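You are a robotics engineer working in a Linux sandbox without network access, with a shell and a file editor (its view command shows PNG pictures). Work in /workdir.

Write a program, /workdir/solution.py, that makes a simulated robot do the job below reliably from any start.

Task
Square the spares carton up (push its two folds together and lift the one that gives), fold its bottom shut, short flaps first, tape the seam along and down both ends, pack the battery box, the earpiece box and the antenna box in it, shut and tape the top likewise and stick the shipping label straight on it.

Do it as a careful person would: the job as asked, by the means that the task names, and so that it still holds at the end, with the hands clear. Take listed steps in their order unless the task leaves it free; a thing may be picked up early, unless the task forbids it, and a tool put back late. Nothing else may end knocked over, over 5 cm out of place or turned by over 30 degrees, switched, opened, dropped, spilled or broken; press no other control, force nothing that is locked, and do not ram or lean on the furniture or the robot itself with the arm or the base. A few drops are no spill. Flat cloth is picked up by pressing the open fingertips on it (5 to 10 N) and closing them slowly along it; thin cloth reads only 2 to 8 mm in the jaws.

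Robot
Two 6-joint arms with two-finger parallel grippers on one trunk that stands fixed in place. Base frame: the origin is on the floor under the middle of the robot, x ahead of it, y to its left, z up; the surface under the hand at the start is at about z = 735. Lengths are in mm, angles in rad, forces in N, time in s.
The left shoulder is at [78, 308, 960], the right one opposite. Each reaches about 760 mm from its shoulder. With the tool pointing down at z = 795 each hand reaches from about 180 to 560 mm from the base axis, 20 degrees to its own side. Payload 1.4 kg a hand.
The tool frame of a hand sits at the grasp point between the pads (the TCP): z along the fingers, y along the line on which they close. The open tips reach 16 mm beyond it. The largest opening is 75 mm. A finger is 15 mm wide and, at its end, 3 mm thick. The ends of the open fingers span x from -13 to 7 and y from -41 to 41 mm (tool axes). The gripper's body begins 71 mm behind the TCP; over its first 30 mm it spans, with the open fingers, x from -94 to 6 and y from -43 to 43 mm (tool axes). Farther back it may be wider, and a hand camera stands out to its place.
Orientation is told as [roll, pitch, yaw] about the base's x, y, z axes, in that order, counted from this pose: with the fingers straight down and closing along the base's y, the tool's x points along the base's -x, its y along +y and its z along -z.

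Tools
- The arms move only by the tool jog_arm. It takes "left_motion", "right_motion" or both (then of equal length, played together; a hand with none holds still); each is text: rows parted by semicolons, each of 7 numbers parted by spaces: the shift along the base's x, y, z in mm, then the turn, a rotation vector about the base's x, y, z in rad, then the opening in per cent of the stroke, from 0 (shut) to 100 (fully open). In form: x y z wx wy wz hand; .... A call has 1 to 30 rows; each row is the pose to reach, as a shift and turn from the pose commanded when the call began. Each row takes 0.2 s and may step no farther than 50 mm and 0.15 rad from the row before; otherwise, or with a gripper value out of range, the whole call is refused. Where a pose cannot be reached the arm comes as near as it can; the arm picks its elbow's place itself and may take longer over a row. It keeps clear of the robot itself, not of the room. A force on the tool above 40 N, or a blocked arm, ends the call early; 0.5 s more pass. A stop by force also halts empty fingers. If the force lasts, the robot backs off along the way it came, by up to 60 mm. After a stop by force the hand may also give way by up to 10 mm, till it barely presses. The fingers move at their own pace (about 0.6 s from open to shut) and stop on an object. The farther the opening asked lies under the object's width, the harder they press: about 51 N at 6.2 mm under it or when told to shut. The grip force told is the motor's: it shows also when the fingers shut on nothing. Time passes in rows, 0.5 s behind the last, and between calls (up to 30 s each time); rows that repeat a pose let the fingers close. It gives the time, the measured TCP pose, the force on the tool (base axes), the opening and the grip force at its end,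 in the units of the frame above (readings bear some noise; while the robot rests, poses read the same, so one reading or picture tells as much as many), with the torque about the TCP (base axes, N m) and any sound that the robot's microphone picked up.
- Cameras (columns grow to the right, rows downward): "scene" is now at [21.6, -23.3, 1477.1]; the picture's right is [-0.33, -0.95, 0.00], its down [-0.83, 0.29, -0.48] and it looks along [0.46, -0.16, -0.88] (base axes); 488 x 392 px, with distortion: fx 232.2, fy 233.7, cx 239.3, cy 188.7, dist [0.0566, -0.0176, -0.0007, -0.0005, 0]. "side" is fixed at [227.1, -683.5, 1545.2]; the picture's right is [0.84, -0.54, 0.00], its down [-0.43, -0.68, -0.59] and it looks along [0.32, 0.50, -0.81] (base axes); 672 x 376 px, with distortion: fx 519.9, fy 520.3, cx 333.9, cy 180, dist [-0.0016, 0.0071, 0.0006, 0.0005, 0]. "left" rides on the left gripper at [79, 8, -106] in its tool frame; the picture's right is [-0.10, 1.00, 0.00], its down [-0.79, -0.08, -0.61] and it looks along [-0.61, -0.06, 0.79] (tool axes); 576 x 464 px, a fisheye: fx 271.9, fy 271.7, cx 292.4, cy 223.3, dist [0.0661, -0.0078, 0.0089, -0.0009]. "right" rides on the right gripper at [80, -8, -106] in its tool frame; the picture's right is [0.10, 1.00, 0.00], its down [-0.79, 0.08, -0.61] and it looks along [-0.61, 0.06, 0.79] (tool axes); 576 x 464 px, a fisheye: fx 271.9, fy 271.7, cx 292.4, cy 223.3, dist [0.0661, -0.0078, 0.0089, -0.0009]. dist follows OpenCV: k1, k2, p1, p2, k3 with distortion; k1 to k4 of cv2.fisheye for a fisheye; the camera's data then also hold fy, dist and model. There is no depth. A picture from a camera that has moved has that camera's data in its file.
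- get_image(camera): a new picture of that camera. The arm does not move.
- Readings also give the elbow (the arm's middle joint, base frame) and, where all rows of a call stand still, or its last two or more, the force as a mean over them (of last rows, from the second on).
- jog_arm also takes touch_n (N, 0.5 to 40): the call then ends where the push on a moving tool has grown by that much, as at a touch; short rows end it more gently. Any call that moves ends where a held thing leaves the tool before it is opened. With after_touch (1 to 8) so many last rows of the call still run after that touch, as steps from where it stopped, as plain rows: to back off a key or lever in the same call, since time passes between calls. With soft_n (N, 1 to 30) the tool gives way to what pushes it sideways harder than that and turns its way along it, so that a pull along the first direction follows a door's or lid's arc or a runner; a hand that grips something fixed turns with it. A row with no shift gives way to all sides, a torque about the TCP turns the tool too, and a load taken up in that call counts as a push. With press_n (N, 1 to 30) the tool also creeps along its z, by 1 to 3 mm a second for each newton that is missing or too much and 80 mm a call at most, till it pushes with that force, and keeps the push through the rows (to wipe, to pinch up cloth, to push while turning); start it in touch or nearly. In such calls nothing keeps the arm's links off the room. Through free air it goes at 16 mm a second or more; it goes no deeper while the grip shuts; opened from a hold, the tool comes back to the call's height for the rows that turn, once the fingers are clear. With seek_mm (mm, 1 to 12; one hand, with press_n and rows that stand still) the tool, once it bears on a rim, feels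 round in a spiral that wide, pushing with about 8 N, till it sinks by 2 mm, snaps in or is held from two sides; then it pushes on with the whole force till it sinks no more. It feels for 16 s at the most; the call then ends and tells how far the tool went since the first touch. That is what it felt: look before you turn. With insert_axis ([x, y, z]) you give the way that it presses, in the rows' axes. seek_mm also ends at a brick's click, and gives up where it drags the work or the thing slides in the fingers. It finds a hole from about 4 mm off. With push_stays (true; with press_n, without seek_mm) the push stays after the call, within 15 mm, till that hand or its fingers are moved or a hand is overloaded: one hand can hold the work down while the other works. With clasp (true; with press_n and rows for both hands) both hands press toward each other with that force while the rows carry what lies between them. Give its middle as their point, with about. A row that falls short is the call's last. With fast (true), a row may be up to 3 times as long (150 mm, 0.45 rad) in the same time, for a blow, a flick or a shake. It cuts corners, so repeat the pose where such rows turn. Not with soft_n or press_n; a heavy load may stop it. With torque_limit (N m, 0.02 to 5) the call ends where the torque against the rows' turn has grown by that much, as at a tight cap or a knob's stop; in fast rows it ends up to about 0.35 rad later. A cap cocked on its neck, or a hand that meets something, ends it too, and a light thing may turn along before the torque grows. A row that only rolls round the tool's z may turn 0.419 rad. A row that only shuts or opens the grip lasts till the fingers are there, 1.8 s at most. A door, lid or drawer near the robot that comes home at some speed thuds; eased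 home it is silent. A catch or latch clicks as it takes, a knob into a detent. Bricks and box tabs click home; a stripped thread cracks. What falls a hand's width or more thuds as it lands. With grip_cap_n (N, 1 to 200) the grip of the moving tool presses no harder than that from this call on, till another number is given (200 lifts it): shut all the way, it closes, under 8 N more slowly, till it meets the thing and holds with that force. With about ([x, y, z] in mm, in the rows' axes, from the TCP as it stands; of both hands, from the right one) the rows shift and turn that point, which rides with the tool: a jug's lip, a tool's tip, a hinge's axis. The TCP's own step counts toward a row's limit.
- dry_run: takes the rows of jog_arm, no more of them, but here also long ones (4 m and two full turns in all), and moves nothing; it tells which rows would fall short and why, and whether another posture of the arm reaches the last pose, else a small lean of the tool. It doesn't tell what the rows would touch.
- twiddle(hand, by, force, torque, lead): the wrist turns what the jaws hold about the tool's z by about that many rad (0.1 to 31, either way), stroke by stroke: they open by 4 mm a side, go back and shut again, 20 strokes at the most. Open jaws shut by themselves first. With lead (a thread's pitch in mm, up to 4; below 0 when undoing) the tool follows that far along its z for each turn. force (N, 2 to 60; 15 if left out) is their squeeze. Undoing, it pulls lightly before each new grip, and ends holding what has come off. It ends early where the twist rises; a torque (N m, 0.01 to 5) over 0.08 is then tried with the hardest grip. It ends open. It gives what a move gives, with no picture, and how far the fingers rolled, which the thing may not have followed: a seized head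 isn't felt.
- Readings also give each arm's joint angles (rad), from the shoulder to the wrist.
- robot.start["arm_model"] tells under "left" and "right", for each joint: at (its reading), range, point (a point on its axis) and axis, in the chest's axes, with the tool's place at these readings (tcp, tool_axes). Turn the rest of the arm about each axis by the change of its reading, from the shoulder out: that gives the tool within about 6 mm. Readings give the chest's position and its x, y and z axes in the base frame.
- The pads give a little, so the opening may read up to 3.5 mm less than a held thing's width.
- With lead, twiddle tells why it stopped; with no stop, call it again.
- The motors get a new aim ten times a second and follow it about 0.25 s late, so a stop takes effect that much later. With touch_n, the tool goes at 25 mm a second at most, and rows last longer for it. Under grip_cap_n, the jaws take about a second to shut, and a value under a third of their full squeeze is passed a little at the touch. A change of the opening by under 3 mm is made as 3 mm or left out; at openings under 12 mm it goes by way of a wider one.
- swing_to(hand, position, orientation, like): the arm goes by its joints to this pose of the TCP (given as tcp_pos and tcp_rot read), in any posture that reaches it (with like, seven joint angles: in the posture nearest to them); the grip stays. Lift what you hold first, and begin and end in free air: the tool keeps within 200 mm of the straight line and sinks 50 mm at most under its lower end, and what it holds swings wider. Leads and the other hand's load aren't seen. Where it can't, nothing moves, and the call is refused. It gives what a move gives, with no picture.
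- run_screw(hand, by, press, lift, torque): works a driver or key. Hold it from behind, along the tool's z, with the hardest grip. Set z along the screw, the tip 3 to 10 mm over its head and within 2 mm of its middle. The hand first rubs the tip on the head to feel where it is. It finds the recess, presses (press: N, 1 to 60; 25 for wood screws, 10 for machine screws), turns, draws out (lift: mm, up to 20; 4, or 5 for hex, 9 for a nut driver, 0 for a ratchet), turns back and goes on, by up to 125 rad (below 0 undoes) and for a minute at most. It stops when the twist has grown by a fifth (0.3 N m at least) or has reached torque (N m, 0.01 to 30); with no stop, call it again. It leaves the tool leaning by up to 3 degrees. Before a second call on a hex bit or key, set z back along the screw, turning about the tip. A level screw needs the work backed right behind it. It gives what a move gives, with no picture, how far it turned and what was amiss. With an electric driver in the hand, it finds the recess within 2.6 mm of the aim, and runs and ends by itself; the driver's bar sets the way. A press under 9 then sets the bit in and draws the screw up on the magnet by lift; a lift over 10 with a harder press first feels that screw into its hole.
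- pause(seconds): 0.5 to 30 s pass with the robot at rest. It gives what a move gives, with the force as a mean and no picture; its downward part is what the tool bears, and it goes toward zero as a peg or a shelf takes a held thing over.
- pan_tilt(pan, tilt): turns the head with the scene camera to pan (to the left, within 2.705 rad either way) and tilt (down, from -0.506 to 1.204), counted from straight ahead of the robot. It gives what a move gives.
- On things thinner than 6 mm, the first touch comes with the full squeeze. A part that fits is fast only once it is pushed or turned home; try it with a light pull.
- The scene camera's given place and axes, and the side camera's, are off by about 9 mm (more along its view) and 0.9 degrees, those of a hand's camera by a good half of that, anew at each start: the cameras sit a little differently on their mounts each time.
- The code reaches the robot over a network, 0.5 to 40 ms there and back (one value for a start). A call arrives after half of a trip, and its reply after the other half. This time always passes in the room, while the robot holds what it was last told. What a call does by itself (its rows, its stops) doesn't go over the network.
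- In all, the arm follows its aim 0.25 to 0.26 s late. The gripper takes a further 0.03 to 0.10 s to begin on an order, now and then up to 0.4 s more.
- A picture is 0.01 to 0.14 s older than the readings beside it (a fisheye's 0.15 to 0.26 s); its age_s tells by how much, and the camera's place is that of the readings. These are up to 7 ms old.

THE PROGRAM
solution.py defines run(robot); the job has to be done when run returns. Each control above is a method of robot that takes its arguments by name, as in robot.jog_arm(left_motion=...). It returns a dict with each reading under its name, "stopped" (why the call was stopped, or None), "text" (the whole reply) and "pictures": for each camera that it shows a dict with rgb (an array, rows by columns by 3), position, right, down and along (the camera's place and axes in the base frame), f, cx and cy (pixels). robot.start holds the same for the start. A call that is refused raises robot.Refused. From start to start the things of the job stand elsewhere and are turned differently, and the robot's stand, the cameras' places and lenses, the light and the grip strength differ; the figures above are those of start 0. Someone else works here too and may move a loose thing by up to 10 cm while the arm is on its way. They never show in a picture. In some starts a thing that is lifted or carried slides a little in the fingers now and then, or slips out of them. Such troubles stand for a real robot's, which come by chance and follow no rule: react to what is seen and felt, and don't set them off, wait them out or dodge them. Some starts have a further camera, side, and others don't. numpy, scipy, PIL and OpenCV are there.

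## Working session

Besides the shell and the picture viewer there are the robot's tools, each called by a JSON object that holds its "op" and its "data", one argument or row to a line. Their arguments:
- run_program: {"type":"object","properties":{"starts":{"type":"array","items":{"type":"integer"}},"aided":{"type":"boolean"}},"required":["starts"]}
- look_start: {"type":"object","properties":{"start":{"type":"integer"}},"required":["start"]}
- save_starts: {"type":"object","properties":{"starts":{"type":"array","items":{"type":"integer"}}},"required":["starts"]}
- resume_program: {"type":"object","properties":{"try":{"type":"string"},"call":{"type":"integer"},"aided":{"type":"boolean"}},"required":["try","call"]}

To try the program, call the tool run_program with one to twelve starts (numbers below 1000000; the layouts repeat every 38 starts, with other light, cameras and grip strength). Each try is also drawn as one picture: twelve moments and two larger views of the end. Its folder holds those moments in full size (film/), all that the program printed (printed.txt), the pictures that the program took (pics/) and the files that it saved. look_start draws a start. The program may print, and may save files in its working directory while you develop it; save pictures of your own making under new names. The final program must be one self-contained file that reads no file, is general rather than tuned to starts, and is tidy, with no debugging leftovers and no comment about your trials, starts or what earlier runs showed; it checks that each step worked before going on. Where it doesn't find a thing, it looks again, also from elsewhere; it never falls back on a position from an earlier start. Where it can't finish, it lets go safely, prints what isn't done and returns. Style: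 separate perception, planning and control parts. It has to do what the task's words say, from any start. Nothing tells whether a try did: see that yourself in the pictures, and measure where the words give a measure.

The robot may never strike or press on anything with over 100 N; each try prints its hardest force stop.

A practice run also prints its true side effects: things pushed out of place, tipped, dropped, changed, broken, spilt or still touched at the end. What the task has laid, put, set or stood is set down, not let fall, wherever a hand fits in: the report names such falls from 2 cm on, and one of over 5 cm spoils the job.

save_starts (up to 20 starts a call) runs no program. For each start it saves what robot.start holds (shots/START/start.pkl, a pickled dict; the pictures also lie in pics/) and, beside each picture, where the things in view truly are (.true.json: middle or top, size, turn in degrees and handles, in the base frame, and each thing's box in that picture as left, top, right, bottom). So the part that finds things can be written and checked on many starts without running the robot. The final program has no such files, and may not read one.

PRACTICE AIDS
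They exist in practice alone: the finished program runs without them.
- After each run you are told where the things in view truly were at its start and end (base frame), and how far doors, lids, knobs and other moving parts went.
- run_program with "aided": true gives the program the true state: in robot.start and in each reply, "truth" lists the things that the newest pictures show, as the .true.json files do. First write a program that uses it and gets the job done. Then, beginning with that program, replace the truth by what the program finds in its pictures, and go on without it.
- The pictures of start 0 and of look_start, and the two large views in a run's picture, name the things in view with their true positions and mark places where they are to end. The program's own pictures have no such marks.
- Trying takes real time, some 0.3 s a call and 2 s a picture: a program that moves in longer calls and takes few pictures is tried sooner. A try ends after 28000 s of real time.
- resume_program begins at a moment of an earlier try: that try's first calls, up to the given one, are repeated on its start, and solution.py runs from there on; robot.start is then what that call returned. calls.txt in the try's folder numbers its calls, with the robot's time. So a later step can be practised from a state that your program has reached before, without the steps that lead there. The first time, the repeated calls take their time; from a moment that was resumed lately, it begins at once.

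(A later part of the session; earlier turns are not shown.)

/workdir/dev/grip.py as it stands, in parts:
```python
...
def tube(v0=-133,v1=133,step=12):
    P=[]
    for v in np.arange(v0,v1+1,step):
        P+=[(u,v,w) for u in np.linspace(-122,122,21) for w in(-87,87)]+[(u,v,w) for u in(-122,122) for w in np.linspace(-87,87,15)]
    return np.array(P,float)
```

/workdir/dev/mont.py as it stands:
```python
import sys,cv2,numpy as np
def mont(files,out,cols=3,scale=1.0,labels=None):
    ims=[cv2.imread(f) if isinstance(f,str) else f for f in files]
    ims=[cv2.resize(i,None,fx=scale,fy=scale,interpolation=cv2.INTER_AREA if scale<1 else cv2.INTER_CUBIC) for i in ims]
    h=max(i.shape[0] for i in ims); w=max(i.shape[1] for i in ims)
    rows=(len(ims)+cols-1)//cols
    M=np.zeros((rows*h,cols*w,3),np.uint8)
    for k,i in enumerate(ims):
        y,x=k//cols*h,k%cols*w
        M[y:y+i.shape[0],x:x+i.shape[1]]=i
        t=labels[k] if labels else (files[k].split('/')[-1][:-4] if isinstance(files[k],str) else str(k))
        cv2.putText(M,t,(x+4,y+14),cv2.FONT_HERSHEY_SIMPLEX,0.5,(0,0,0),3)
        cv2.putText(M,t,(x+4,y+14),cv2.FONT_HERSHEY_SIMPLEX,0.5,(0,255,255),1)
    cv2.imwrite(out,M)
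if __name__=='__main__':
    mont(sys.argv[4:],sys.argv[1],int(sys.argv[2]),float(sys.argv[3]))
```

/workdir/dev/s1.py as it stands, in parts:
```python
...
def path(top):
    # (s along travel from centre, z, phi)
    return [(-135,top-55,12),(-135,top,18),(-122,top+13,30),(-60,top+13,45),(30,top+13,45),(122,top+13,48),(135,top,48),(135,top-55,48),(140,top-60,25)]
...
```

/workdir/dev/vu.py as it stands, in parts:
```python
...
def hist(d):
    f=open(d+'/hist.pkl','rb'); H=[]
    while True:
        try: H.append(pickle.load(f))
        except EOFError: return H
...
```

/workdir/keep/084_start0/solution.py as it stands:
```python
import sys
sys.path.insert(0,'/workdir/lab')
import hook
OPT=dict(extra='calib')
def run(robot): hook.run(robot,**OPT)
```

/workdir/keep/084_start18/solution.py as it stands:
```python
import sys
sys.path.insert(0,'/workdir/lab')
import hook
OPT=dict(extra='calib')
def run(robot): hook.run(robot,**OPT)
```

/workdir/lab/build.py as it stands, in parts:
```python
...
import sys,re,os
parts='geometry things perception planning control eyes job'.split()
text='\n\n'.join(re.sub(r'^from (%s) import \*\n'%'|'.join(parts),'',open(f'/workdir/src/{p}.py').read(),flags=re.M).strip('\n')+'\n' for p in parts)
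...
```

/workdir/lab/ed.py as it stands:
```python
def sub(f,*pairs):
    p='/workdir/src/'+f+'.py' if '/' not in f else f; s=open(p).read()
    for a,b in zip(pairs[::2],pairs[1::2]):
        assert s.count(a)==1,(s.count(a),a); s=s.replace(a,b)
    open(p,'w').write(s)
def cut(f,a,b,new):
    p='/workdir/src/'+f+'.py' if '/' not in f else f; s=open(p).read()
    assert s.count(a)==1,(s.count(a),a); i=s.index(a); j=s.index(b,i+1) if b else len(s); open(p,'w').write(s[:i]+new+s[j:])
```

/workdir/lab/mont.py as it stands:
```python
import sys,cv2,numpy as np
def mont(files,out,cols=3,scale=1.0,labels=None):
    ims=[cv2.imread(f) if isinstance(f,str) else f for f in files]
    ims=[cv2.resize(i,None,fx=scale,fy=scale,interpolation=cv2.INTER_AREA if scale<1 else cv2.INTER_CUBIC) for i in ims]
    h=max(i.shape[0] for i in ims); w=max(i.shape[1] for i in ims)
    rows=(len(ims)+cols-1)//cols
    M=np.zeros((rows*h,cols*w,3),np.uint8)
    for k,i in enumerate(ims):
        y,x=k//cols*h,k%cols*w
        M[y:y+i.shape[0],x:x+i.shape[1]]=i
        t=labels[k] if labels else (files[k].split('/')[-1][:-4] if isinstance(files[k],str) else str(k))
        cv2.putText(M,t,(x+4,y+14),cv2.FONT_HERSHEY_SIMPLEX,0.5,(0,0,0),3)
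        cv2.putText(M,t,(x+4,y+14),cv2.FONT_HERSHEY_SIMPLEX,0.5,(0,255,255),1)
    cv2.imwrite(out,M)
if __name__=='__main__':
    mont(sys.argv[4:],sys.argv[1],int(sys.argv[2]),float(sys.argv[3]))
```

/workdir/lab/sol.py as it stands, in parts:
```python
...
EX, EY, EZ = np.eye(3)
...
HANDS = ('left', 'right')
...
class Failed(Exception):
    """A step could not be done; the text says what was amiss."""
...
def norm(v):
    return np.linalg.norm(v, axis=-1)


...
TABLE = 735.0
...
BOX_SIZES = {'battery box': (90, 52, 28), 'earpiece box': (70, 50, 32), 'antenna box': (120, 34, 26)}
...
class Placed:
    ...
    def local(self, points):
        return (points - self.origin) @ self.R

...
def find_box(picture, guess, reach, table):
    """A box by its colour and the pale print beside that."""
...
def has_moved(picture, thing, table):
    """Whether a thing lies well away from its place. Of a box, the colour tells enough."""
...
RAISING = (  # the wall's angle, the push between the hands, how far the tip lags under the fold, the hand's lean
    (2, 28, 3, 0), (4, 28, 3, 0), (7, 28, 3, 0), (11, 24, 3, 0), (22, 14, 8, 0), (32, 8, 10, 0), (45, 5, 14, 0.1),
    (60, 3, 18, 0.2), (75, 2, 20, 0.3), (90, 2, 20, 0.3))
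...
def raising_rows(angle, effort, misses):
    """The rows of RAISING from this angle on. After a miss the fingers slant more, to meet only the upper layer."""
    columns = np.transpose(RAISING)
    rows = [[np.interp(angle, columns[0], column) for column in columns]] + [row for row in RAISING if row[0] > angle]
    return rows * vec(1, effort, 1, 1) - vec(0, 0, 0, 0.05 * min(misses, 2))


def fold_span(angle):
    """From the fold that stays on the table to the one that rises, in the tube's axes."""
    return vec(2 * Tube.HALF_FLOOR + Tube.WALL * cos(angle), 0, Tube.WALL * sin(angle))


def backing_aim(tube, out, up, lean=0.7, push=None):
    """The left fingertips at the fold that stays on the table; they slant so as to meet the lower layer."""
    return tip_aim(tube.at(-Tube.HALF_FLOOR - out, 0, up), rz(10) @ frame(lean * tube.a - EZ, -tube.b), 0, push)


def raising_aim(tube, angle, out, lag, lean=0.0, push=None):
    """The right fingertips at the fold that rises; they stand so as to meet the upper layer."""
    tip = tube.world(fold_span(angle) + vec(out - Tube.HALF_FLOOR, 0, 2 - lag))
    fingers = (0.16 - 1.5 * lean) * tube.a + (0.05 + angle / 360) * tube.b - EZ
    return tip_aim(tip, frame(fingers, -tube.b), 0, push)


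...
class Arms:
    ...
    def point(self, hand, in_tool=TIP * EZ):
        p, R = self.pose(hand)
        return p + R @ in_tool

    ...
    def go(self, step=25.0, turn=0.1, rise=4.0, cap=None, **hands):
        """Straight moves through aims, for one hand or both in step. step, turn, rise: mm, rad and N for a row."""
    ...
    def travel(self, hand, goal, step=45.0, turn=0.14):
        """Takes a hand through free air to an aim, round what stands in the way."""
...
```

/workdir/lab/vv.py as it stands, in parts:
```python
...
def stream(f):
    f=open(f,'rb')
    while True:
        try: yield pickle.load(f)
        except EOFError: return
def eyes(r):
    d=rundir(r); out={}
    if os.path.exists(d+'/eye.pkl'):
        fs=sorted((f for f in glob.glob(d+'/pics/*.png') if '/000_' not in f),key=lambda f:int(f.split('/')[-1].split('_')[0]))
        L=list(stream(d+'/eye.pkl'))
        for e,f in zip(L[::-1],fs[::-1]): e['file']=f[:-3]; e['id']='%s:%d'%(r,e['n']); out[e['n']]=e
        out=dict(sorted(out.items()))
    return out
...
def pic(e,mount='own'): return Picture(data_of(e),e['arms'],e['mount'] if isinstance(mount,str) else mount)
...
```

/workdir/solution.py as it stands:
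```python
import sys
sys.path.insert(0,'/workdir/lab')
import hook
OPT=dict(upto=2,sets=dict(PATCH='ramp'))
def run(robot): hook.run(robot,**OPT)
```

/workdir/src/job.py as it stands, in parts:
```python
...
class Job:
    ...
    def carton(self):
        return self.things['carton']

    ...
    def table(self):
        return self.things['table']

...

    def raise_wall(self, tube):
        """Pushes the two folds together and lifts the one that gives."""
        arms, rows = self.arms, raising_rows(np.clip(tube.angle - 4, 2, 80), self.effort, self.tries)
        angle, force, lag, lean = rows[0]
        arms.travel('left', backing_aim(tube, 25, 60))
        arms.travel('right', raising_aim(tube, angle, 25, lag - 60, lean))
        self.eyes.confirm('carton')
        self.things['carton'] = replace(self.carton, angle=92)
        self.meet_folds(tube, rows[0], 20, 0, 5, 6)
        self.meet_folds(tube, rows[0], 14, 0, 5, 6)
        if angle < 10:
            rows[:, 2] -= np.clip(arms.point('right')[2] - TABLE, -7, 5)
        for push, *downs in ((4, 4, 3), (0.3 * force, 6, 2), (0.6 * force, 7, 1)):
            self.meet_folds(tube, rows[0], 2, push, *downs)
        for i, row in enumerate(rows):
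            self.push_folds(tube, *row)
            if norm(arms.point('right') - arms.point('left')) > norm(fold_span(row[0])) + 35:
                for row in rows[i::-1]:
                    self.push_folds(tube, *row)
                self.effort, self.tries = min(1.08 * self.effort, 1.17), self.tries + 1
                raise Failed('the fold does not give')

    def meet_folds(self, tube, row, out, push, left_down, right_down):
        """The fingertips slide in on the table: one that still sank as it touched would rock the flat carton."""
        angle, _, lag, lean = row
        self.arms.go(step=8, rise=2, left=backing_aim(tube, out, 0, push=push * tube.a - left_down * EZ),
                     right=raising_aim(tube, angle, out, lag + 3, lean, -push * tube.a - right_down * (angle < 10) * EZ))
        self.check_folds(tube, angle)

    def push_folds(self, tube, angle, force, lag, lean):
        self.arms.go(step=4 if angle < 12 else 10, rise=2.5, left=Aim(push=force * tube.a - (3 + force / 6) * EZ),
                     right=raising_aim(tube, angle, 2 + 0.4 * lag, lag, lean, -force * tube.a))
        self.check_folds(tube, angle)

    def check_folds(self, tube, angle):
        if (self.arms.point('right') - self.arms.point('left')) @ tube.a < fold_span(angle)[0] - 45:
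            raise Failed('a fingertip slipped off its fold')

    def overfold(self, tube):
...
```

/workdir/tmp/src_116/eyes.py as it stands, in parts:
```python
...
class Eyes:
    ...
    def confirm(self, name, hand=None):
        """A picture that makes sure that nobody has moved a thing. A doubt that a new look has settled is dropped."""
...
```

```bash
cd /workdir && export OMP_NUM_THREADS=1 PYTHONPATH=$PYTHONPATH:lab:tmp && python3 - <<'E'
from ed import *
cut('job','    def raise_wall(self','    def push_folds(self','''    def raise_wall(self, tube):
        """Pushes the two folds together and lifts the one that gives."""
        arms, rows = self.arms, raising_rows(np.clip(tube.angle - 4, 2, 80), self.effort, self.tries)
        rows[:, 2] = rows[:, 2] - self.meet_folds(tube, *rows[0])
        for i, row in enumerate(rows):
            self.push_folds(tube, *row)
            if norm(arms.point('right') - arms.point('left')) > norm(fold_span(row[0])) + 35:
                for row in rows[i::-1]:
                    self.push_folds(tube, *row)
                self.effort, self.tries = min(1.1 * self.effort, 1.3), self.tries + 1
                raise Failed('the fold does not give')

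    def meet_folds(self, tube, angle, force, lag, lean):
        """The fingertips slide in on the table: one that still sank as it touched would rock the flat carton.

        Tells how much higher than expected the right ones met the table.
        """
        def move(left_out, up, left_down, right_out, right_down, push=0.0):
            right_push = -push * tube.a - flat * right_down * EZ
            arms.go(step=8, rise=2, left=backing_aim(tube, left_out, up, push=push * tube.a - left_down * EZ),
                    right=raising_aim(tube, angle, right_out, lag + 3 - level, lean, right_push))
            self.check_folds(tube, angle)
            return [np.clip(arms.point(hand)[2] - TABLE, -7, 5) for hand in HANDS]

        arms, flat, level = self.arms, angle < 10, 0.0
        arms.travel('left', backing_aim(tube, 25, 60))
        arms.travel('right', raising_aim(tube, angle, 25, lag - 60, lean))
        self.eyes.confirm('carton')
        self.things['carton'] = replace(self.carton, angle=92)
        skimming = move(22, 0, 5, 22, 6)[0] + 1
        move(22, skimming, 0, 18, 6)
        move(4, skimming, 0, 16, 6)
        level = flat * move(4, 0, 5, 14, 6)[1]
        for push, left_down, right_down in ((4, 5, 3), (0.35 * force, 6, 2), (0.65 * force, 7, 1)):
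            move(2, 0, left_down, 2, right_down, push)
        return level

''')
sub('planning','(2, 28, 3, 0), (4, 28, 3, 0), (7, 28, 3, 0), (11, 24, 3, 0)','(2, 24, 3, 0), (4, 24, 3, 0), (7, 24, 3, 0), (11, 22, 3, 0)',
 '0.05 * min(misses, 2)','0.05 * (misses % 3)',
 'After a miss the fingers slant more, to meet only the upper layer.','After a miss the fingers try another slant.')
E
grep -n "^HANDS" src/*.py; python3 lab/build.py; cat lab/crop.py | head -20; ls runs/127_start0/pics | grep -E "^08"; cat > tmp/a.py <<'E'
from vv import *
for e in stream('/workdir/runs/127_start0/eye.pkl'):
    if e['n'] in(83,): print(e['cam'],e['things']['antenna box'],e['truth'].get('antenna box'))
E
python3 tmp/a.py; grep -n "^def " lab/vv.py; sed -n '/def confirm/,/^    def /p' src/eyes.py
```

```text
src/geometry.py:25:HANDS = ('left', 'right')
3067 lines; 0 long
unused globals: []
import sys,cv2,glob
sys.path.insert(0,'/workdir/lab')
from mont import mont
# crop.py out cols scale x0,y0,x1,y1 files...
b=[int(x) for x in sys.argv[4].split(',')]
fs=sys.argv[5:]
mont([cv2.imread(f)[b[1]:b[3],b[0]:b[2]] for f in fs],sys.argv[1],int(sys.argv[2]),float(sys.argv[3]),[f.split('/')[-1][:-4] for f in fs])
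089_scene.json
089_scene.png
left Box(x=387.57352156990356, y=115.31965697114867, yaw=66.26043430025524, name='antenna box', floor=735.0) {'name': 'antenna box', 'centre': [409.0, 139.0, 748.0], 'size': [120.0, 34.0, 26.0], 'yaw': -113.0, 'tilt': 0, 'foot_top_z': [735.0, 761.0]}
9:def rundir(r):
11:def stream(f):
16:def eyes(r):
24:def data_of(e):
26:def pic(e,mount='own'): return Picture(data_of(e),e['arms'],e['mount'] if isinstance(mount,str) else mount)
27:def tr(e,name): return true_thing(S,e['truth'],name)
28:def draw(P,things=(),scale=2,box=None,points=(),paint=None):
42:def shot(i,cam='scene'):
47:def arms_of(st):
49:def shot_truth(i,cam='scene'): return {t['name']:t for t in json.load(open(glob.glob(f'/workdir/shots/{i}/pics/*{cam}.true.json')[0]))['things']}
50:def job_at(r,n=None):
53:def all_eyes(first=0):
58:def upic(e):
    def confirm(self, name, hand=None):
        """A picture that makes sure that nobody has moved a thing. A doubt that a new look has settled is dropped."""
        thing, doubted = self.arms.things[name], self.doubted.pop(name, None)
        picture = self.hand_picture(hand) if hand else self.picture()
        if not (doubted and doubted.near(thing, 15, 10)) and has_moved(picture, thing, self.arms.things['table']):
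            self.doubted[name] = thing
            raise Failed(f'the {name} is not where it was')
        return picture
```

```bash
cd /workdir && export OMP_NUM_THREADS=1 PYTHONPATH=$PYTHONPATH:lab:tmp && sed -n 9,27p lab/vv.py; cat > tmp/a.py <<'E'
from vv import *
for d in sorted(glob.glob('/workdir/runs/1[0-9][0-9]_start*')):
    if not os.path.exists(d+'/eye.pkl') or int(d.split('/')[-1][:3])<103: continue
    r=d.split('/')[-1][:3]+'/'+d.split('start')[1]
    H={n:st for n,f,kw,st,who in stream(d+'/hist.pkl') if who.startswith('grip_box')}
    for e in eyes(r):
        if not e['who'].startswith('grip_box'): continue
        p=np.array(e['state']['left_tcp_pos']); name=min([n for n in BOX_SIZES if n in e['things']],key=lambda n:norm(e['things'][n].xy-p[:2])); box=e['things'][name]
        ts=[next((np.array(t['centre']) for t in H.get(e['n']+k,{}).get('truth') or [] if t['name']==name),None) for k in(-1,0,1,2)]
        ds=[None if t is None else box.local(t)[:2].round() for t in ts]
        if any(x is not None and norm(x)>14 for x in ds):
            P=pic(e); s=[find_box(P,box,R,e['things']['table']) for R in (25,110)]
            print(r,e['n'],name,*ds,'moved',has_moved(P,box,e['things']['table']),*[x and box.local(x.origin)[:2].round() for x in s],[H.get(e['n']+k,{}).get('left_width') for k in (2,)])
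E
python3 tmp/a.py
```

```text
def rundir(r):
    a,*b=str(r).split('/'); return glob.glob('/workdir/runs/%03d_start%s'%(int(a),b[0] if b else '*'))[0]
def stream(f):
    f=open(f,'rb')
    while True:
        try: yield pickle.load(f)
        except EOFError: return
def eyes(r):
    d=rundir(r); out={}
    if os.path.exists(d+'/eye.pkl'):
        fs=sorted((f for f in glob.glob(d+'/pics/*.png') if '/000_' not in f),key=lambda f:int(f.split('/')[-1].split('_')[0]))
        L=list(stream(d+'/eye.pkl'))
        for e,f in zip(L[::-1],fs[::-1]): e['file']=f[:-3]; e['id']='%s:%d'%(r,e['n']); out[e['n']]=e
        out=dict(sorted(out.items()))
    return out
def data_of(e):
    f=e['file']; j=dict(e.get('data') or json.load(open(f+'json'))); FLAWS.update(e.get('flaws',{})); j['rgb']=cv2.imread(f+'png')[...,::-1].copy(); return j
def pic(e,mount='own'): return Picture(data_of(e),e['arms'],e['mount'] if isinstance(mount,str) else mount)
def tr(e,name): return true_thing(S,e['truth'],name)Traceback (most recent call last):
  File "/workdir/tmp/a.py", line 7, in <module>
    if not e['who'].startswith('grip_box'): continue
           ~^^^^^^^
TypeError: 'int' object is not subscriptable
```

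```bash
cd /workdir && export OMP_NUM_THREADS=1 PYTHONPATH=$PYTHONPATH:lab:tmp && sed -i 's/for e in eyes(r):/for e in eyes(r).values():/' tmp/a.py && python3 tmp/a.py
```

```text
103/13 116 earpiece box [ 31. -35.] [ 34. -39.] [ 46. -51.] [ 46. -51.] moved False [ 4. -7.] [ 4. -7.] [0.0]
103/31 94 earpiece box [ 27. -39.] [ 30. -41.] [ 34. -47.] [ 34. -47.] moved False [-4. -4.] [-4. -4.] [0.0]
103/32 366 antenna box [-8. -1.] [-11.  -3.] [-82. -11.] [-82. -11.] moved False [-7. -8.] [-7. -8.] [0.0]
104/0 342 battery box [11. 10.] [11. 10.] [11. 10.] [10.  6.] moved False [22.  6.] [22.  6.] [51.8]
104/31 83 battery box [-2.  0.] [-2.  0.] [-101.    3.] [-101.    3.] moved False [-6.  1.] [-6.  1.] [0.0]
106/31 369 antenna box [-2.  1.] [-2.  1.] [-31. -65.] [-31. -65.] moved False [10. -6.] [10. -6.] [0.0]
106/5 340 earpiece box [3. 5.] [3. 5.] [53. 45.] [53. 45.] moved False [3. 2.] [3. 2.] [0.0]
106/7 345 earpiece box [ 4. -9.] [  5. -26.] [  8. -65.] [  8. -65.] moved False [-3. -2.] [-3. -2.] [0.0]
109/18 568 antenna box [10. 11.] [10. 11.] [10. 11.] [11. 10.] moved False [16.  8.] [16.  8.] [32.6]
109/71 110 antenna box [1. 9.] [1. 9.] [1. 9.] [ 1. 16.] moved False [-2. 10.] [-2. 10.] [32.3]
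113/130 83 earpiece box [0. 3.] [0. 3.] [43. 76.] [43. 76.] moved False [2. 1.] [2. 1.] [0.0]
113/140 349 battery box [-2.  2.] [-2.  2.] [ 37. -45.] [ 37. -44.] moved False [5. 2.] [5. 2.] [0.0]
116/1038 94 antenna box [11. 47.] [12. 51.] [16. 71.] [16. 71.] moved False [3. 1.] [3. 1.] [0.7]
116/153 94 earpiece box [-20. -40.] [-21. -41.] [-29. -61.] [-29. -61.] moved False [2. 2.] [2. 2.] [0.0]
116/154 356 battery box [-1.  1.] [-2.  0.] [-63. -52.] [-64. -43.] moved False [4. 1.] [4. 1.] [0.0]
127/0 83 antenna box [20. -7.] [ 30. -10.] [ 52. -21.] [ 58. -11.] moved True None None [25.9]
127/18 92 battery box [-12. -17.] [-17. -23.] [-36. -44.] [-39. -43.] moved True None None [0.0]
```

```bash
cd /workdir && export OMP_NUM_THREADS=1 PYTHONPATH=$PYTHONPATH:lab:tmp && cat > tmp/a.py <<'E'
from vv import *
out=[]
for d in sorted(glob.glob('/workdir/runs/1[0-9][0-9]_start*')):
    if not os.path.exists(d+'/hist.pkl') or int(d.split('/')[-1][:3])<103: continue
    r=d.split('/')[-1][:3]+'/'+d.split('start')[1]
    H={n:(f,kw,st) for n,f,kw,st,who in stream(d+'/hist.pkl') if who.startswith('grip_box')}
    for n,(f,kw,st) in H.items():
        if 'grip_cap_n' in kw and n-1 in H:
            dp=np.array(H[n-1][2]['left_tcp_pos'])-st['left_tcp_pos']
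            out.append((round(dp[2],1),round(norm(dp),1),r,n,st['left_width'],H[n-1][2]['left_wrist_force'][2]))
out.sort(); print(len(out),np.percentile([o[:2] for o in out],[50,90,97],axis=0)); print(*out[-8:],sep='\n')
E
python3 tmp/a.py | sed 's/np.float64//g'
```

```text
369 [[1.7 2.2]
 [3.1 3.9]
 [3.9 4.7]]
((4.2), (4.7), '106/31', 315, 51.9, 2.0)
((4.3), (4.4), '116/154', 85, 34.6, 1.3)
((4.4), (4.6), '104/3', 387, 48.4, 0.4)
((4.5), (4.6), '104/18', 105, 48.7, -1.2)
((5.5), (6.0), '104/3', 107, 52.5, 0.2)
((5.7), (7.1), '113/140', 351, 0.0, 1.9)
((6.5), (11.1), '127/0', 85, 25.9, 2.7)
((7.4), (7.5), '127/18', 94, 0.0, 2.7)
```

```bash
cd /workdir && export OMP_NUM_THREADS=1 PYTHONPATH=$PYTHONPATH:lab:tmp && python3 lab/build.py final && cp -r src tmp/src_128
```

```text
3067 lines; 0 long
unused globals: []
```

{"op": "run_program", "data": {
  "starts": [2013,2014,2015,2016,2017,2018,2019,2020,2021,2022,2023,2044]
}}

```text
start 2013: the program ran to its end; ended at 1016 s after 528 calls; force stops 0; side effects: none; picture: runs/128_start2013/film.png
truly, at the start (base frame, mm): spares carton middle [340.0, -128.0, 737.0], turned -86.0 degrees; battery box middle [299.0, 106.0, 749.0], turned 27.0 degrees; spares carton inside top [296.0, -131.0, 823.0], turned -86.0 degrees; earpiece box middle [467.0, 172.0, 751.0], turned 49.0 degrees; antenna box middle [343.0, 222.0, 748.0], turned -161.0 degrees; shipping label middle [602.0, 131.0, 810.0], turned -108.0 degrees; spares carton left wall middle [338.0, -93.0, 744.0], turned to 2.0 degrees (shut 90.0, open 0.0); spares carton left bottom flap middle [248.0, -99.0, 744.0], turned to 0.0 degrees (shut 90.0, open 0.0); spares carton front bottom flap middle [247.0, -134.0, 737.0],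 turned to 0.0 degrees (shut 90.0, open 0.0); spares carton left top flap middle [428.0, -87.0, 744.0], turned to 0.0 degrees (shut 90.0, open 0.0); spares carton front top flap middle [434.0, -122.0, 737.0], turned to 0.0 degrees (shut 90.0, open 0.0); spares carton back wall middle [351.0, -298.0, 747.0], turned to 178.0 degrees (shut 90.0, open 0.0); spares carton back bottom flap middle [258.0, -304.0, 747.0], turned to 0.0 degrees (shut 90.0, open 0.0); spares carton back top flap middle [445.0, -292.0, 747.0], turned to 0.0 degrees (shut 90.0, open 0.0); spares carton right wall middle [354.0, -333.0, 740.0], turned to 2.0 degrees (shut 90.0, open 0.0); spares carton right bottom flap middle [264.0, -339.0, 740.0], turned to -0.0 degrees (shut 90.0, open 0.0)
truly, at the end (base frame, mm): spares carton middle [536.0, -86.0, 787.0], turned -43.0 degrees; battery box middle [446.0, -201.0, 755.0], turned 136.0 degrees; spares carton inside top [477.0, -149.0, 743.0], turned -43.0 degrees; earpiece box middle [532.0, -121.0, 757.0], turned -41.0 degrees; antenna box middle [475.0, -152.0, 755.0], turned 139.0 degrees; shipping label middle [508.0, -115.0, 840.0], turned -133.0 degrees; red tape gun middle [455.0, -502.0, 764.0], turned 9.0 degrees; spares carton back wall middle [419.0, -215.0, 787.0], turned to 90.9 degrees (shut 90.0, open 0.0); spares carton back top flap middle [449.0, -183.0, 838.0], turned to 90.2 degrees (shut 90.0, open 0.0); spares carton right top flap middle [535.0, -204.0, 833.0], turned to 91.2 degrees (shut 90.0, open 0.0)
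truly, parts that move: spares carton left wall turns from 90 (shut) to 0 (open) degrees: 2 at the start, 2 to 135 on the way, 89.1 at the end; spares carton left bottom flap turns from 90 (shut) to 0 (open) degrees: 0 at the start, -1.1 to 146 on the way, 89.7 at the end; spares carton front bottom flap turns from 90 (shut) to 0 (open) degrees: 0 at the start, -0.6 to 90.3 on the way, 90 at the end; spares carton left top flap turns from 90 (shut) to 0 (open) degrees: 0 at the start, 0 to 148.5 on the way, 90.6 at the end; spares carton front top flap turns from 90 (shut) to 0 (open) degrees: 0 at the start, -2.2 to 90.3 on the way, 90.3 at the end; spares carton back wall turns from 90 (shut) to 0 (open) degrees: 178 at the start, 45 to 178 on the way, 90.9 at the end; spares carton back bottom flap turns from 90 (shut) to 0 (open) degrees: 0 at the start, -8.9 to 90.3 on the way, 90 at the end; spares carton back top flap turns from 90 (shut) to 0 (open) degrees: 0 at the start, -4.6 to 90.3 on the way, 90.2 at the end

start 2014: the program ran to its end; ended at 1151 s after 590 calls; force stops 0; side effects: none; picture: runs/128_start2014/film.png
truly, at the start (base frame, mm): spares carton middle [500.0, -195.0, 737.0], turned -90.0 degrees; battery box middle [464.0, -25.0, 749.0], turned 2.0 degrees; spares carton inside top [455.0, -195.0, 823.0], turned -90.0 degrees; earpiece box middle [484.0, 137.0, 751.0], turned 156.0 degrees; antenna box middle [388.0, 114.0, 748.0], turned -113.0 degrees; shipping label middle [650.0, 50.0, 810.0], turned -90.0 degrees; spares carton front bottom flap middle [406.0, -195.0, 737.0], turned to 0.0 degrees (shut 90.0, open 0.0); spares carton back bottom flap middle [406.0, -365.0, 747.0], turned to 0.0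 degrees (shut 90.0, open 0.0); spares carton left bottom flap middle [410.0, -160.0, 744.0], turned to 0.0 degrees (shut 90.0, open 0.0); spares carton back wall middle [500.0, -365.0, 747.0], turned to 178.0 degrees (shut 90.0, open 0.0); spares carton left wall middle [500.0, -160.0, 744.0], turned to 2.0 degrees (shut 90.0, open 0.0); spares carton front top flap middle [594.0, -195.0, 737.0], turned to 0.0 degrees (shut 90.0, open 0.0); spares carton left top flap middle [590.0, -160.0, 744.0], turned to 0.0 degrees (shut 90.0, open 0.0); spares carton back top flap middle [594.0, -365.0, 747.0], turned to 0.0 degrees (shut 90.0, open 0.0); red tape gun middle [514.0, -616.0, 764.0], turned 10.0 degrees
truly, at the end (base frame, mm): spares carton middle [535.0, -124.0, 787.0], turned -43.0 degrees; battery box middle [445.0, -240.0, 755.0], turned -43.0 degrees; spares carton inside top [476.0, -187.0, 743.0], turned -43.0 degrees; earpiece box middle [526.0, -154.0, 757.0], turned 139.0 degrees; antenna box middle [476.0, -193.0, 755.0], turned -42.0 degrees; shipping label middle [513.0, -153.0, 840.0], turned -134.0 degrees; red tape gun middle [516.0, -617.0, 764.0], turned 11.0 degrees; spares carton back wall middle [420.0, -254.0, 787.0], turned to 91.6 degrees (shut 90.0, open 0.0); spares carton back top flap middle [449.0, -222.0, 838.0], turned to 90.2 degrees (shut 90.0, open 0.0); spares carton right top flap middle [534.0, -244.0, 834.0], turned to 90.2 degrees (shut 90.0, open 0.0); spares carton right wall middle [566.0, -272.0, 787.0], turned to 88.4 degrees (shut 90.0, open 0.0); spares carton back bottom flap middle [449.0, -222.0, 737.0], turned to 90.0 degrees (shut 90.0, open 0.0)
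truly, parts that move: spares carton front bottom flap turns from 90 (shut) to 0 (open) degrees: 0 at the start, -0.3 to 90.3 on the way, 90 at the end; spares carton back bottom flap turns from 90 (shut) to 0 (open) degrees: 0 at the start, -11.7 to 90.3 on the way, 90 at the end; spares carton left bottom flap turns from 90 (shut) to 0 (open) degrees: 0 at the start, -0.9 to 149.2 on the way, 89.7 at the end; spares carton back wall turns from 90 (shut) to 0 (open) degrees: 178 at the start, 45.5 to 178 on the way, 91.6 at the end; spares carton left wall turns from 90 (shut) to 0 (open) degrees: 2 at the start, 2 to 134.5 on the way, 88.4 at the end; spares carton front top flap turns from 90 (shut) to 0 (open) degrees: 0 at the start, -1.5 to 90.3 on the way, 90.3 at the end; spares carton left top flap turns from 90 (shut) to 0 (open) degrees: 0 at the start, 0 to 149.2 on the way, 90.9 at the end; spares carton back top flap turns from 90 (shut) to 0 (open) degrees: 0 at the start, -3.4 to 90.3 on the way, 90.2 at the end

start 2015: the program ran to its end; ended at 1070 s after 557 calls; force stops 0; side effects: none; picture: runs/128_start2015/film.png
truly, at the start (base frame, mm): battery box middle [393.0, 47.0, 749.0], turned 164.0 degrees; spares carton inside top [483.0, -117.0, 823.0], turned -118.0 degrees; earpiece box middle [531.0, 100.0, 751.0], turned 120.0 degrees; antenna box middle [410.0, 171.0, 748.0], turned 145.0 degrees; shipping label middle [673.0, 113.0, 810.0], turned -71.0 degrees; spares carton back bottom flap middle [360.0, -244.0, 747.0], turned to 0.0 degrees (shut 90.0, open 0.0); spares carton right bottom flap middle [347.0, -277.0, 740.0], turned to -0.0 degrees (shut 90.0, open 0.0); spares carton left bottom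 flap middle [460.0, -65.0, 744.0], turned to 0.0 degrees (shut 90.0, open 0.0); spares carton front bottom flap middle [440.0, -94.0, 737.0], turned to 0.0 degrees (shut 90.0, open 0.0); spares carton back wall middle [443.0, -288.0, 747.0], turned to 178.0 degrees (shut 90.0, open 0.0); spares carton right wall middle [426.0, -319.0, 740.0], turned to 2.0 degrees (shut 90.0, open 0.0); spares carton left wall middle [539.0, -107.0, 744.0], turned to 2.0 degrees (shut 90.0, open 0.0); label feeder middle [698.0, 121.0, 772.0], turned -71.0 degrees; spares carton back top flap middle [525.0, -332.0, 747.0], turned to 0.0 degrees (shut 90.0, open 0.0); spares carton right top flap middle [505.0, -361.0, 740.0], turned to -0.0 degrees (shut 90.0, open 0.0); spares carton front top flap middle [605.0, -182.0, 737.0], turned to 0.0 degrees (shut 90.0, open 0.0)
truly, at the end (base frame, mm): spares carton middle [545.0, -113.0, 787.0], turned -44.0 degrees; battery box middle [447.0, -219.0, 755.0], turned 134.0 degrees; spares carton inside top [485.0, -175.0, 743.0], turned -44.0 degrees; earpiece box middle [531.0, -140.0, 757.0], turned 139.0 degrees; antenna box middle [480.0, -173.0, 755.0], turned 136.0 degrees; shipping label middle [522.0, -132.0, 840.0], turned -137.0 degrees; red tape gun middle [527.0, -522.0, 764.0], turned 3.0 degrees; spares carton back wall middle [420.0, -233.0, 787.0], turned to 88.1 degrees (shut 90.0, open 0.0); spares carton back top flap middle [450.0, -202.0, 838.0], turned to 90.2 degrees (shut 90.0, open 0.0); spares carton right top flap middle [540.0, -227.0, 834.0], turned to 90.8 degrees (shut 90.0, open 0.0); spares carton right wall middle [570.0, -258.0, 787.0], turned to 91.9 degrees (shut 90.0, open 0.0)
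truly, parts that move: spares carton back bottom flap turns from 90 (shut) to 0 (open) degrees: 0 at the start, -10.8 to 90.3 on the way, 90 at the end; spares carton right bottom flap turns from 90 (shut) to 0 (open) degrees: -0 at the start, -0 to 150.2 on the way, 89.7 at the end; spares carton left bottom flap turns from 90 (shut) to 0 (open) degrees: 0 at the start, -0.6 to 148.7 on the way, 89.7 at the end; spares carton front bottom flap turns from 90 (shut) to 0 (open) degrees: 0 at the start, -0.3 to 90.3 on the way, 90 at the end; spares carton back wall turns from 90 (shut) to 0 (open) degrees: 178 at the start, 46.4 to 178 on the way, 88.1 at the end; spares carton right wall turns from 90 (shut) to 0 (open) degrees: 2 at the start, 2 to 133.6 on the way, 91.9 at the end; spares carton left wall turns from 90 (shut) to 0 (open) degrees: 2 at the start, 2 to 133.6 on the way, 91.9 at the end; spares carton back top flap turns from 90 (shut) to 0 (open) degrees: 0 at the start, -2.2 to 90.3 on the way, 90.2 at the end

start 2016: the program ran to its end; ended at 1159 s after 584 calls; force stops 0; side effects: none; picture: runs/128_start2016/film.png
truly, at the start (base frame, mm): spares carton middle [469.0, -236.0, 737.0], turned -99.0 degrees; battery box middle [399.0, -10.0, 749.0], turned -22.0 degrees; spares carton inside top [425.0, -229.0, 823.0], turned -99.0 degrees; earpiece box middle [375.0, 135.0, 751.0], turned -84.0 degrees; antenna box middle [530.0, -31.0, 748.0], turned -146.0 degrees; shipping label middle [665.0, 59.0, 810.0], turned -88.0 degrees; spares carton front bottom flap middle [377.0, -221.0, 737.0], turned to 0.0 degrees (shut 90.0, open 0.0); spares carton left bottom flap middle [386.0, -187.0, 744.0], turned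 to 0.0 degrees (shut 90.0, open 0.0); spares carton back bottom flap middle [350.0, -389.0, 747.0], turned to 0.0 degrees (shut 90.0, open 0.0); spares carton left wall middle [475.0, -201.0, 744.0], turned to 2.0 degrees (shut 90.0, open 0.0); spares carton back wall middle [442.0, -403.0, 747.0], turned to 178.0 degrees (shut 90.0, open 0.0); spares carton front top flap middle [562.0, -251.0, 737.0], turned to 0.0 degrees (shut 90.0, open 0.0); spares carton left top flap middle [564.0, -215.0, 744.0], turned to 0.0 degrees (shut 90.0, open 0.0); spares carton back top flap middle [535.0, -418.0, 747.0], turned to 0.0 degrees (shut 90.0, open 0.0); red tape gun middle [598.0, -596.0, 764.0], turned 18.0 degrees
truly, at the end (base frame, mm): spares carton middle [540.0, -124.0, 787.0], turned -43.0 degrees; battery box middle [452.0, -241.0, 755.0], turned -43.0 degrees; spares carton inside top [481.0, -188.0, 743.0], turned -43.0 degrees; earpiece box middle [531.0, -157.0, 757.0], turned -37.0 degrees; antenna box middle [482.0, -195.0, 755.0], turned 140.0 degrees; shipping label middle [515.0, -161.0, 840.0], turned -135.0 degrees; spares carton back wall middle [427.0, -256.0, 787.0], turned to 92.3 degrees (shut 90.0, open 0.0); spares carton back top flap middle [456.0, -224.0, 838.0], turned to 90.2 degrees (shut 90.0, open 0.0); red tape gun middle [595.0, -595.0, 764.0], turned 18.0 degrees; spares carton right top flap middle [540.0, -245.0, 833.0], turned to 90.9 degrees (shut 90.0, open 0.0); spares carton right wall middle [573.0, -273.0, 787.0], turned to 87.7 degrees (shut 90.0, open 0.0); spares carton back bottom flap middle [456.0, -224.0, 737.0], turned to 90.0 degrees (shut 90.0, open 0.0)
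truly, parts that move: spares carton front bottom flap turns from 90 (shut) to 0 (open) degrees: 0 at the start, -0.4 to 90.3 on the way, 90 at the end; spares carton left bottom flap turns from 90 (shut) to 0 (open) degrees: 0 at the start, -0.1 to 147.5 on the way, 89.7 at the end; spares carton back bottom flap turns from 90 (shut) to 0 (open) degrees: 0 at the start, -9.8 to 90.3 on the way, 90 at the end; spares carton left wall turns from 90 (shut) to 0 (open) degrees: 2 at the start, 2 to 135 on the way, 87.7 at the end; spares carton back wall turns from 90 (shut) to 0 (open) degrees: 178 at the start, 45 to 178 on the way, 92.3 at the end; spares carton front top flap turns from 90 (shut) to 0 (open) degrees: 0 at the start, -2.1 to 90.3 on the way, 90.3 at the end; spares carton left top flap turns from 90 (shut) to 0 (open) degrees: 0 at the start, 0 to 147.7 on the way, 90 at the end; spares carton back top flap turns from 90 (shut) to 0 (open) degrees: 0 at the start, -4.3 to 90.3 on the way, 90.2 at the end
Trouble: the battery box is not where it was.

start 2017: the program ran to its end; ended at 1287 s after 683 calls; force stops 0; side effects: none; picture: runs/128_start2017/film.png
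truly, at the start (base frame, mm): spares carton middle [537.0, -185.0, 737.0], turned -95.0 degrees; battery box middle [631.0, -2.0, 749.0], turned 3.0 degrees; spares carton inside top [492.0, -181.0, 823.0], turned -95.0 degrees; earpiece box middle [654.0, 159.0, 751.0], turned -179.0 degrees; antenna box middle [502.0, 131.0, 748.0], turned 165.0 degrees; shipping label middle [776.0, 73.0, 810.0], turned -72.0 degrees; spares carton back bottom flap middle [429.0, -346.0, 747.0], turned to 0.0 degrees (shut 90.0, open 0.0); spares carton front bottom flap middle [443.0, -177.0, 737.0], turned to 0.0 degrees (shut 90.0, open 0.0); spares carton left bottom flap middle [450.0, -142.0, 744.0], turned to 0.0 degrees (shut 90.0, open 0.0); spares carton right bottom flap middle [430.0, -381.0, 740.0], turned to -0.0 degrees (shut 90.0, open 0.0); spares carton back wall middle [523.0, -354.0, 747.0], turned to 178.0 degrees (shut 90.0, open 0.0); spares carton left wall middle [540.0, -150.0, 744.0], turned to 2.0 degrees (shut 90.0, open 0.0); spares carton right wall middle [520.0, -389.0, 740.0], turned to 2.0 degrees (shut 90.0, open 0.0); spares carton back top flap middle [616.0, -362.0, 747.0], turned to 0.0 degrees (shut 90.0, open 0.0); spares carton front top flap middle [630.0, -192.0, 737.0], turned to 0.0 degrees (shut 90.0, open 0.0); spares carton left top flap middle [630.0, -157.0, 744.0], turned to 0.0 degrees (shut 90.0, open 0.0)
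truly, at the end (base frame, mm): spares carton middle [554.0, -120.0, 787.0], turned -42.0 degrees; battery box middle [465.0, -235.0, 755.0], turned -43.0 degrees; spares carton inside top [496.0, -185.0, 743.0], turned -42.0 degrees; earpiece box middle [542.0, -151.0, 757.0], turned 146.0 degrees; antenna box middle [492.0, -184.0, 755.0], turned 139.0 degrees; shipping label middle [528.0, -152.0, 840.0], turned -133.0 degrees; spares carton back wall middle [439.0, -250.0, 787.0], turned to 90.3 degrees (shut 90.0, open 0.0); spares carton back top flap middle [467.0, -218.0, 838.0], turned to 90.3 degrees (shut 90.0, open 0.0); spares carton right top flap middle [555.0, -238.0, 833.0], turned to 91.3 degrees (shut 90.0, open 0.0); red tape gun middle [633.0, -617.0, 764.0], turned 10.0 degrees; spares carton back bottom flap middle [467.0, -218.0, 737.0], turned to 90.0 degrees (shut 90.0, open 0.0); spares carton right wall middle [587.0, -266.0, 787.0], turned to 89.7 degrees (shut 90.0, open 0.0)
truly, parts that move: spares carton back bottom flap turns from 90 (shut) to 0 (open) degrees: 0 at the start, -9.6 to 90.3 on the way, 90 at the end; spares carton front bottom flap turns from 90 (shut) to 0 (open) degrees: 0 at the start, -0.1 to 90.3 on the way, 90 at the end; spares carton left bottom flap turns from 90 (shut) to 0 (open) degrees: 0 at the start, -0.9 to 147.6 on the way, 89.7 at the end; spares carton right bottom flap turns from 90 (shut) to 0 (open) degrees: -0 at the start, -0 to 144.1 on the way, 89.7 at the end; spares carton back wall turns from 90 (shut) to 0 (open) degrees: 178 at the start, 47.6 to 178 on the way, 90.3 at the end; spares carton left wall turns from 90 (shut) to 0 (open) degrees: 2 at the start, 2 to 132.4 on the way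, 89.7 at the end; spares carton right wall turns from 90 (shut) to 0 (open) degrees: 2 at the start, 2 to 132.4 on the way, 89.7 at the end; spares carton back top flap turns from 90 (shut) to 0 (open) degrees: 0 at the start, -3.8 to 90.4 on the way, 90.3 at the end
Trouble: the earpiece box is not between the fingers.

start 2018: the program ran to its end; ended at 1062 s after 558 calls; force stops 0; side effects: none; picture: runs/128_start2018/film.png
truly, at the start (base frame, mm): spares carton middle [378.0, -79.0, 737.0], turned -73.0 degrees; battery box middle [313.0, 308.0, 749.0], turned -88.0 degrees; spares carton inside top [336.0, -92.0, 823.0], turned -73.0 degrees; earpiece box middle [397.0, 179.0, 751.0], turned 120.0 degrees; antenna box middle [423.0, 290.0, 748.0], turned -28.0 degrees; shipping label middle [558.0, 173.0, 810.0], turned -64.0 degrees; spares carton left bottom flap middle [282.0, -72.0, 744.0], turned to 0.0 degrees (shut 90.0, open 0.0); spares carton front bottom flap middle [289.0, -107.0, 737.0], turned to 0.0 degrees (shut 90.0, open 0.0); spares carton left wall middle [368.0, -45.0, 744.0], turned to 2.0 degrees (shut 90.0, open 0.0); spares carton left top flap middle [454.0, -19.0, 744.0], turned to 0.0 degrees (shut 90.0, open 0.0); spares carton front top flap middle [468.0, -51.0, 737.0], turned to 0.0 degrees (shut 90.0, open 0.0); label feeder middle [581.0, 184.0, 772.0], turned -64.0 degrees; spares carton back bottom flap middle [339.0, -269.0, 747.0], turned to 0.0 degrees (shut 90.0, open 0.0); spares carton back wall middle [428.0, -241.0, 747.0], turned to 178.0 degrees (shut 90.0, open 0.0); spares carton back top flap middle [518.0, -214.0, 747.0], turned to 0.0 degrees (shut 90.0, open 0.0)
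truly, at the end (base frame, mm): spares carton middle [547.0, -91.0, 787.0], turned -44.0 degrees; battery box middle [450.0, -200.0, 755.0], turned 136.0 degrees; spares carton inside top [487.0, -154.0, 743.0], turned -44.0 degrees; earpiece box middle [531.0, -113.0, 756.0], turned 137.0 degrees; antenna box middle [481.0, -149.0, 755.0], turned -41.0 degrees; shipping label middle [525.0, -120.0, 840.0], turned -138.0 degrees; red tape gun middle [468.0, -422.0, 764.0], turned 15.0 degrees; label feeder middle [581.0, 184.0, 772.0], turned -64.0 degrees; spares carton back wall middle [423.0, -212.0, 787.0], turned to 87.9 degrees (shut 90.0, open 0.0); spares carton back top flap middle [452.0, -181.0, 838.0], turned to 90.2 degrees (shut 90.0, open 0.0); spares carton right top flap middle [543.0, -205.0, 834.0], turned to 90.8 degrees (shut 90.0, open 0.0)
truly, parts that move: spares carton left bottom flap turns from 90 (shut) to 0 (open) degrees: 0 at the start, -0.4 to 153.8 on the way, 89.7 at the end; spares carton front bottom flap turns from 90 (shut) to 0 (open) degrees: 0 at the start, -0.6 to 90.4 on the way, 90 at the end; spares carton left wall turns from 90 (shut) to 0 (open) degrees: 2 at the start, 2 to 135 on the way, 92.1 at the end; spares carton left top flap turns from 90 (shut) to 0 (open) degrees: 0 at the start, 0 to 153.7 on the way, 93.3 at the end; spares carton front top flap turns from 90 (shut) to 0 (open) degrees: 0 at the start, -2.8 to 90.3 on the way, 90.3 at the end; spares carton back bottom flap turns from 90 (shut) to 0 (open) degrees: 0 at the start, -10.4 to 90.4 on the way, 90 at the end; spares carton back wall turns from 90 (shut) to 0 (open) degrees: 178 at the start, 45 to 178 on the way, 87.9 at the end; spares carton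 back top flap turns from 90 (shut) to 0 (open) degrees: 0 at the start, -2.2 to 90.4 on the way, 90.2 at the end
Trouble: the antenna box is not between the fingers.

start 2019: the program ran to its end; ended at 1132 s after 564 calls; force stops 0; side effects: none; picture: runs/128_start2019/film.png
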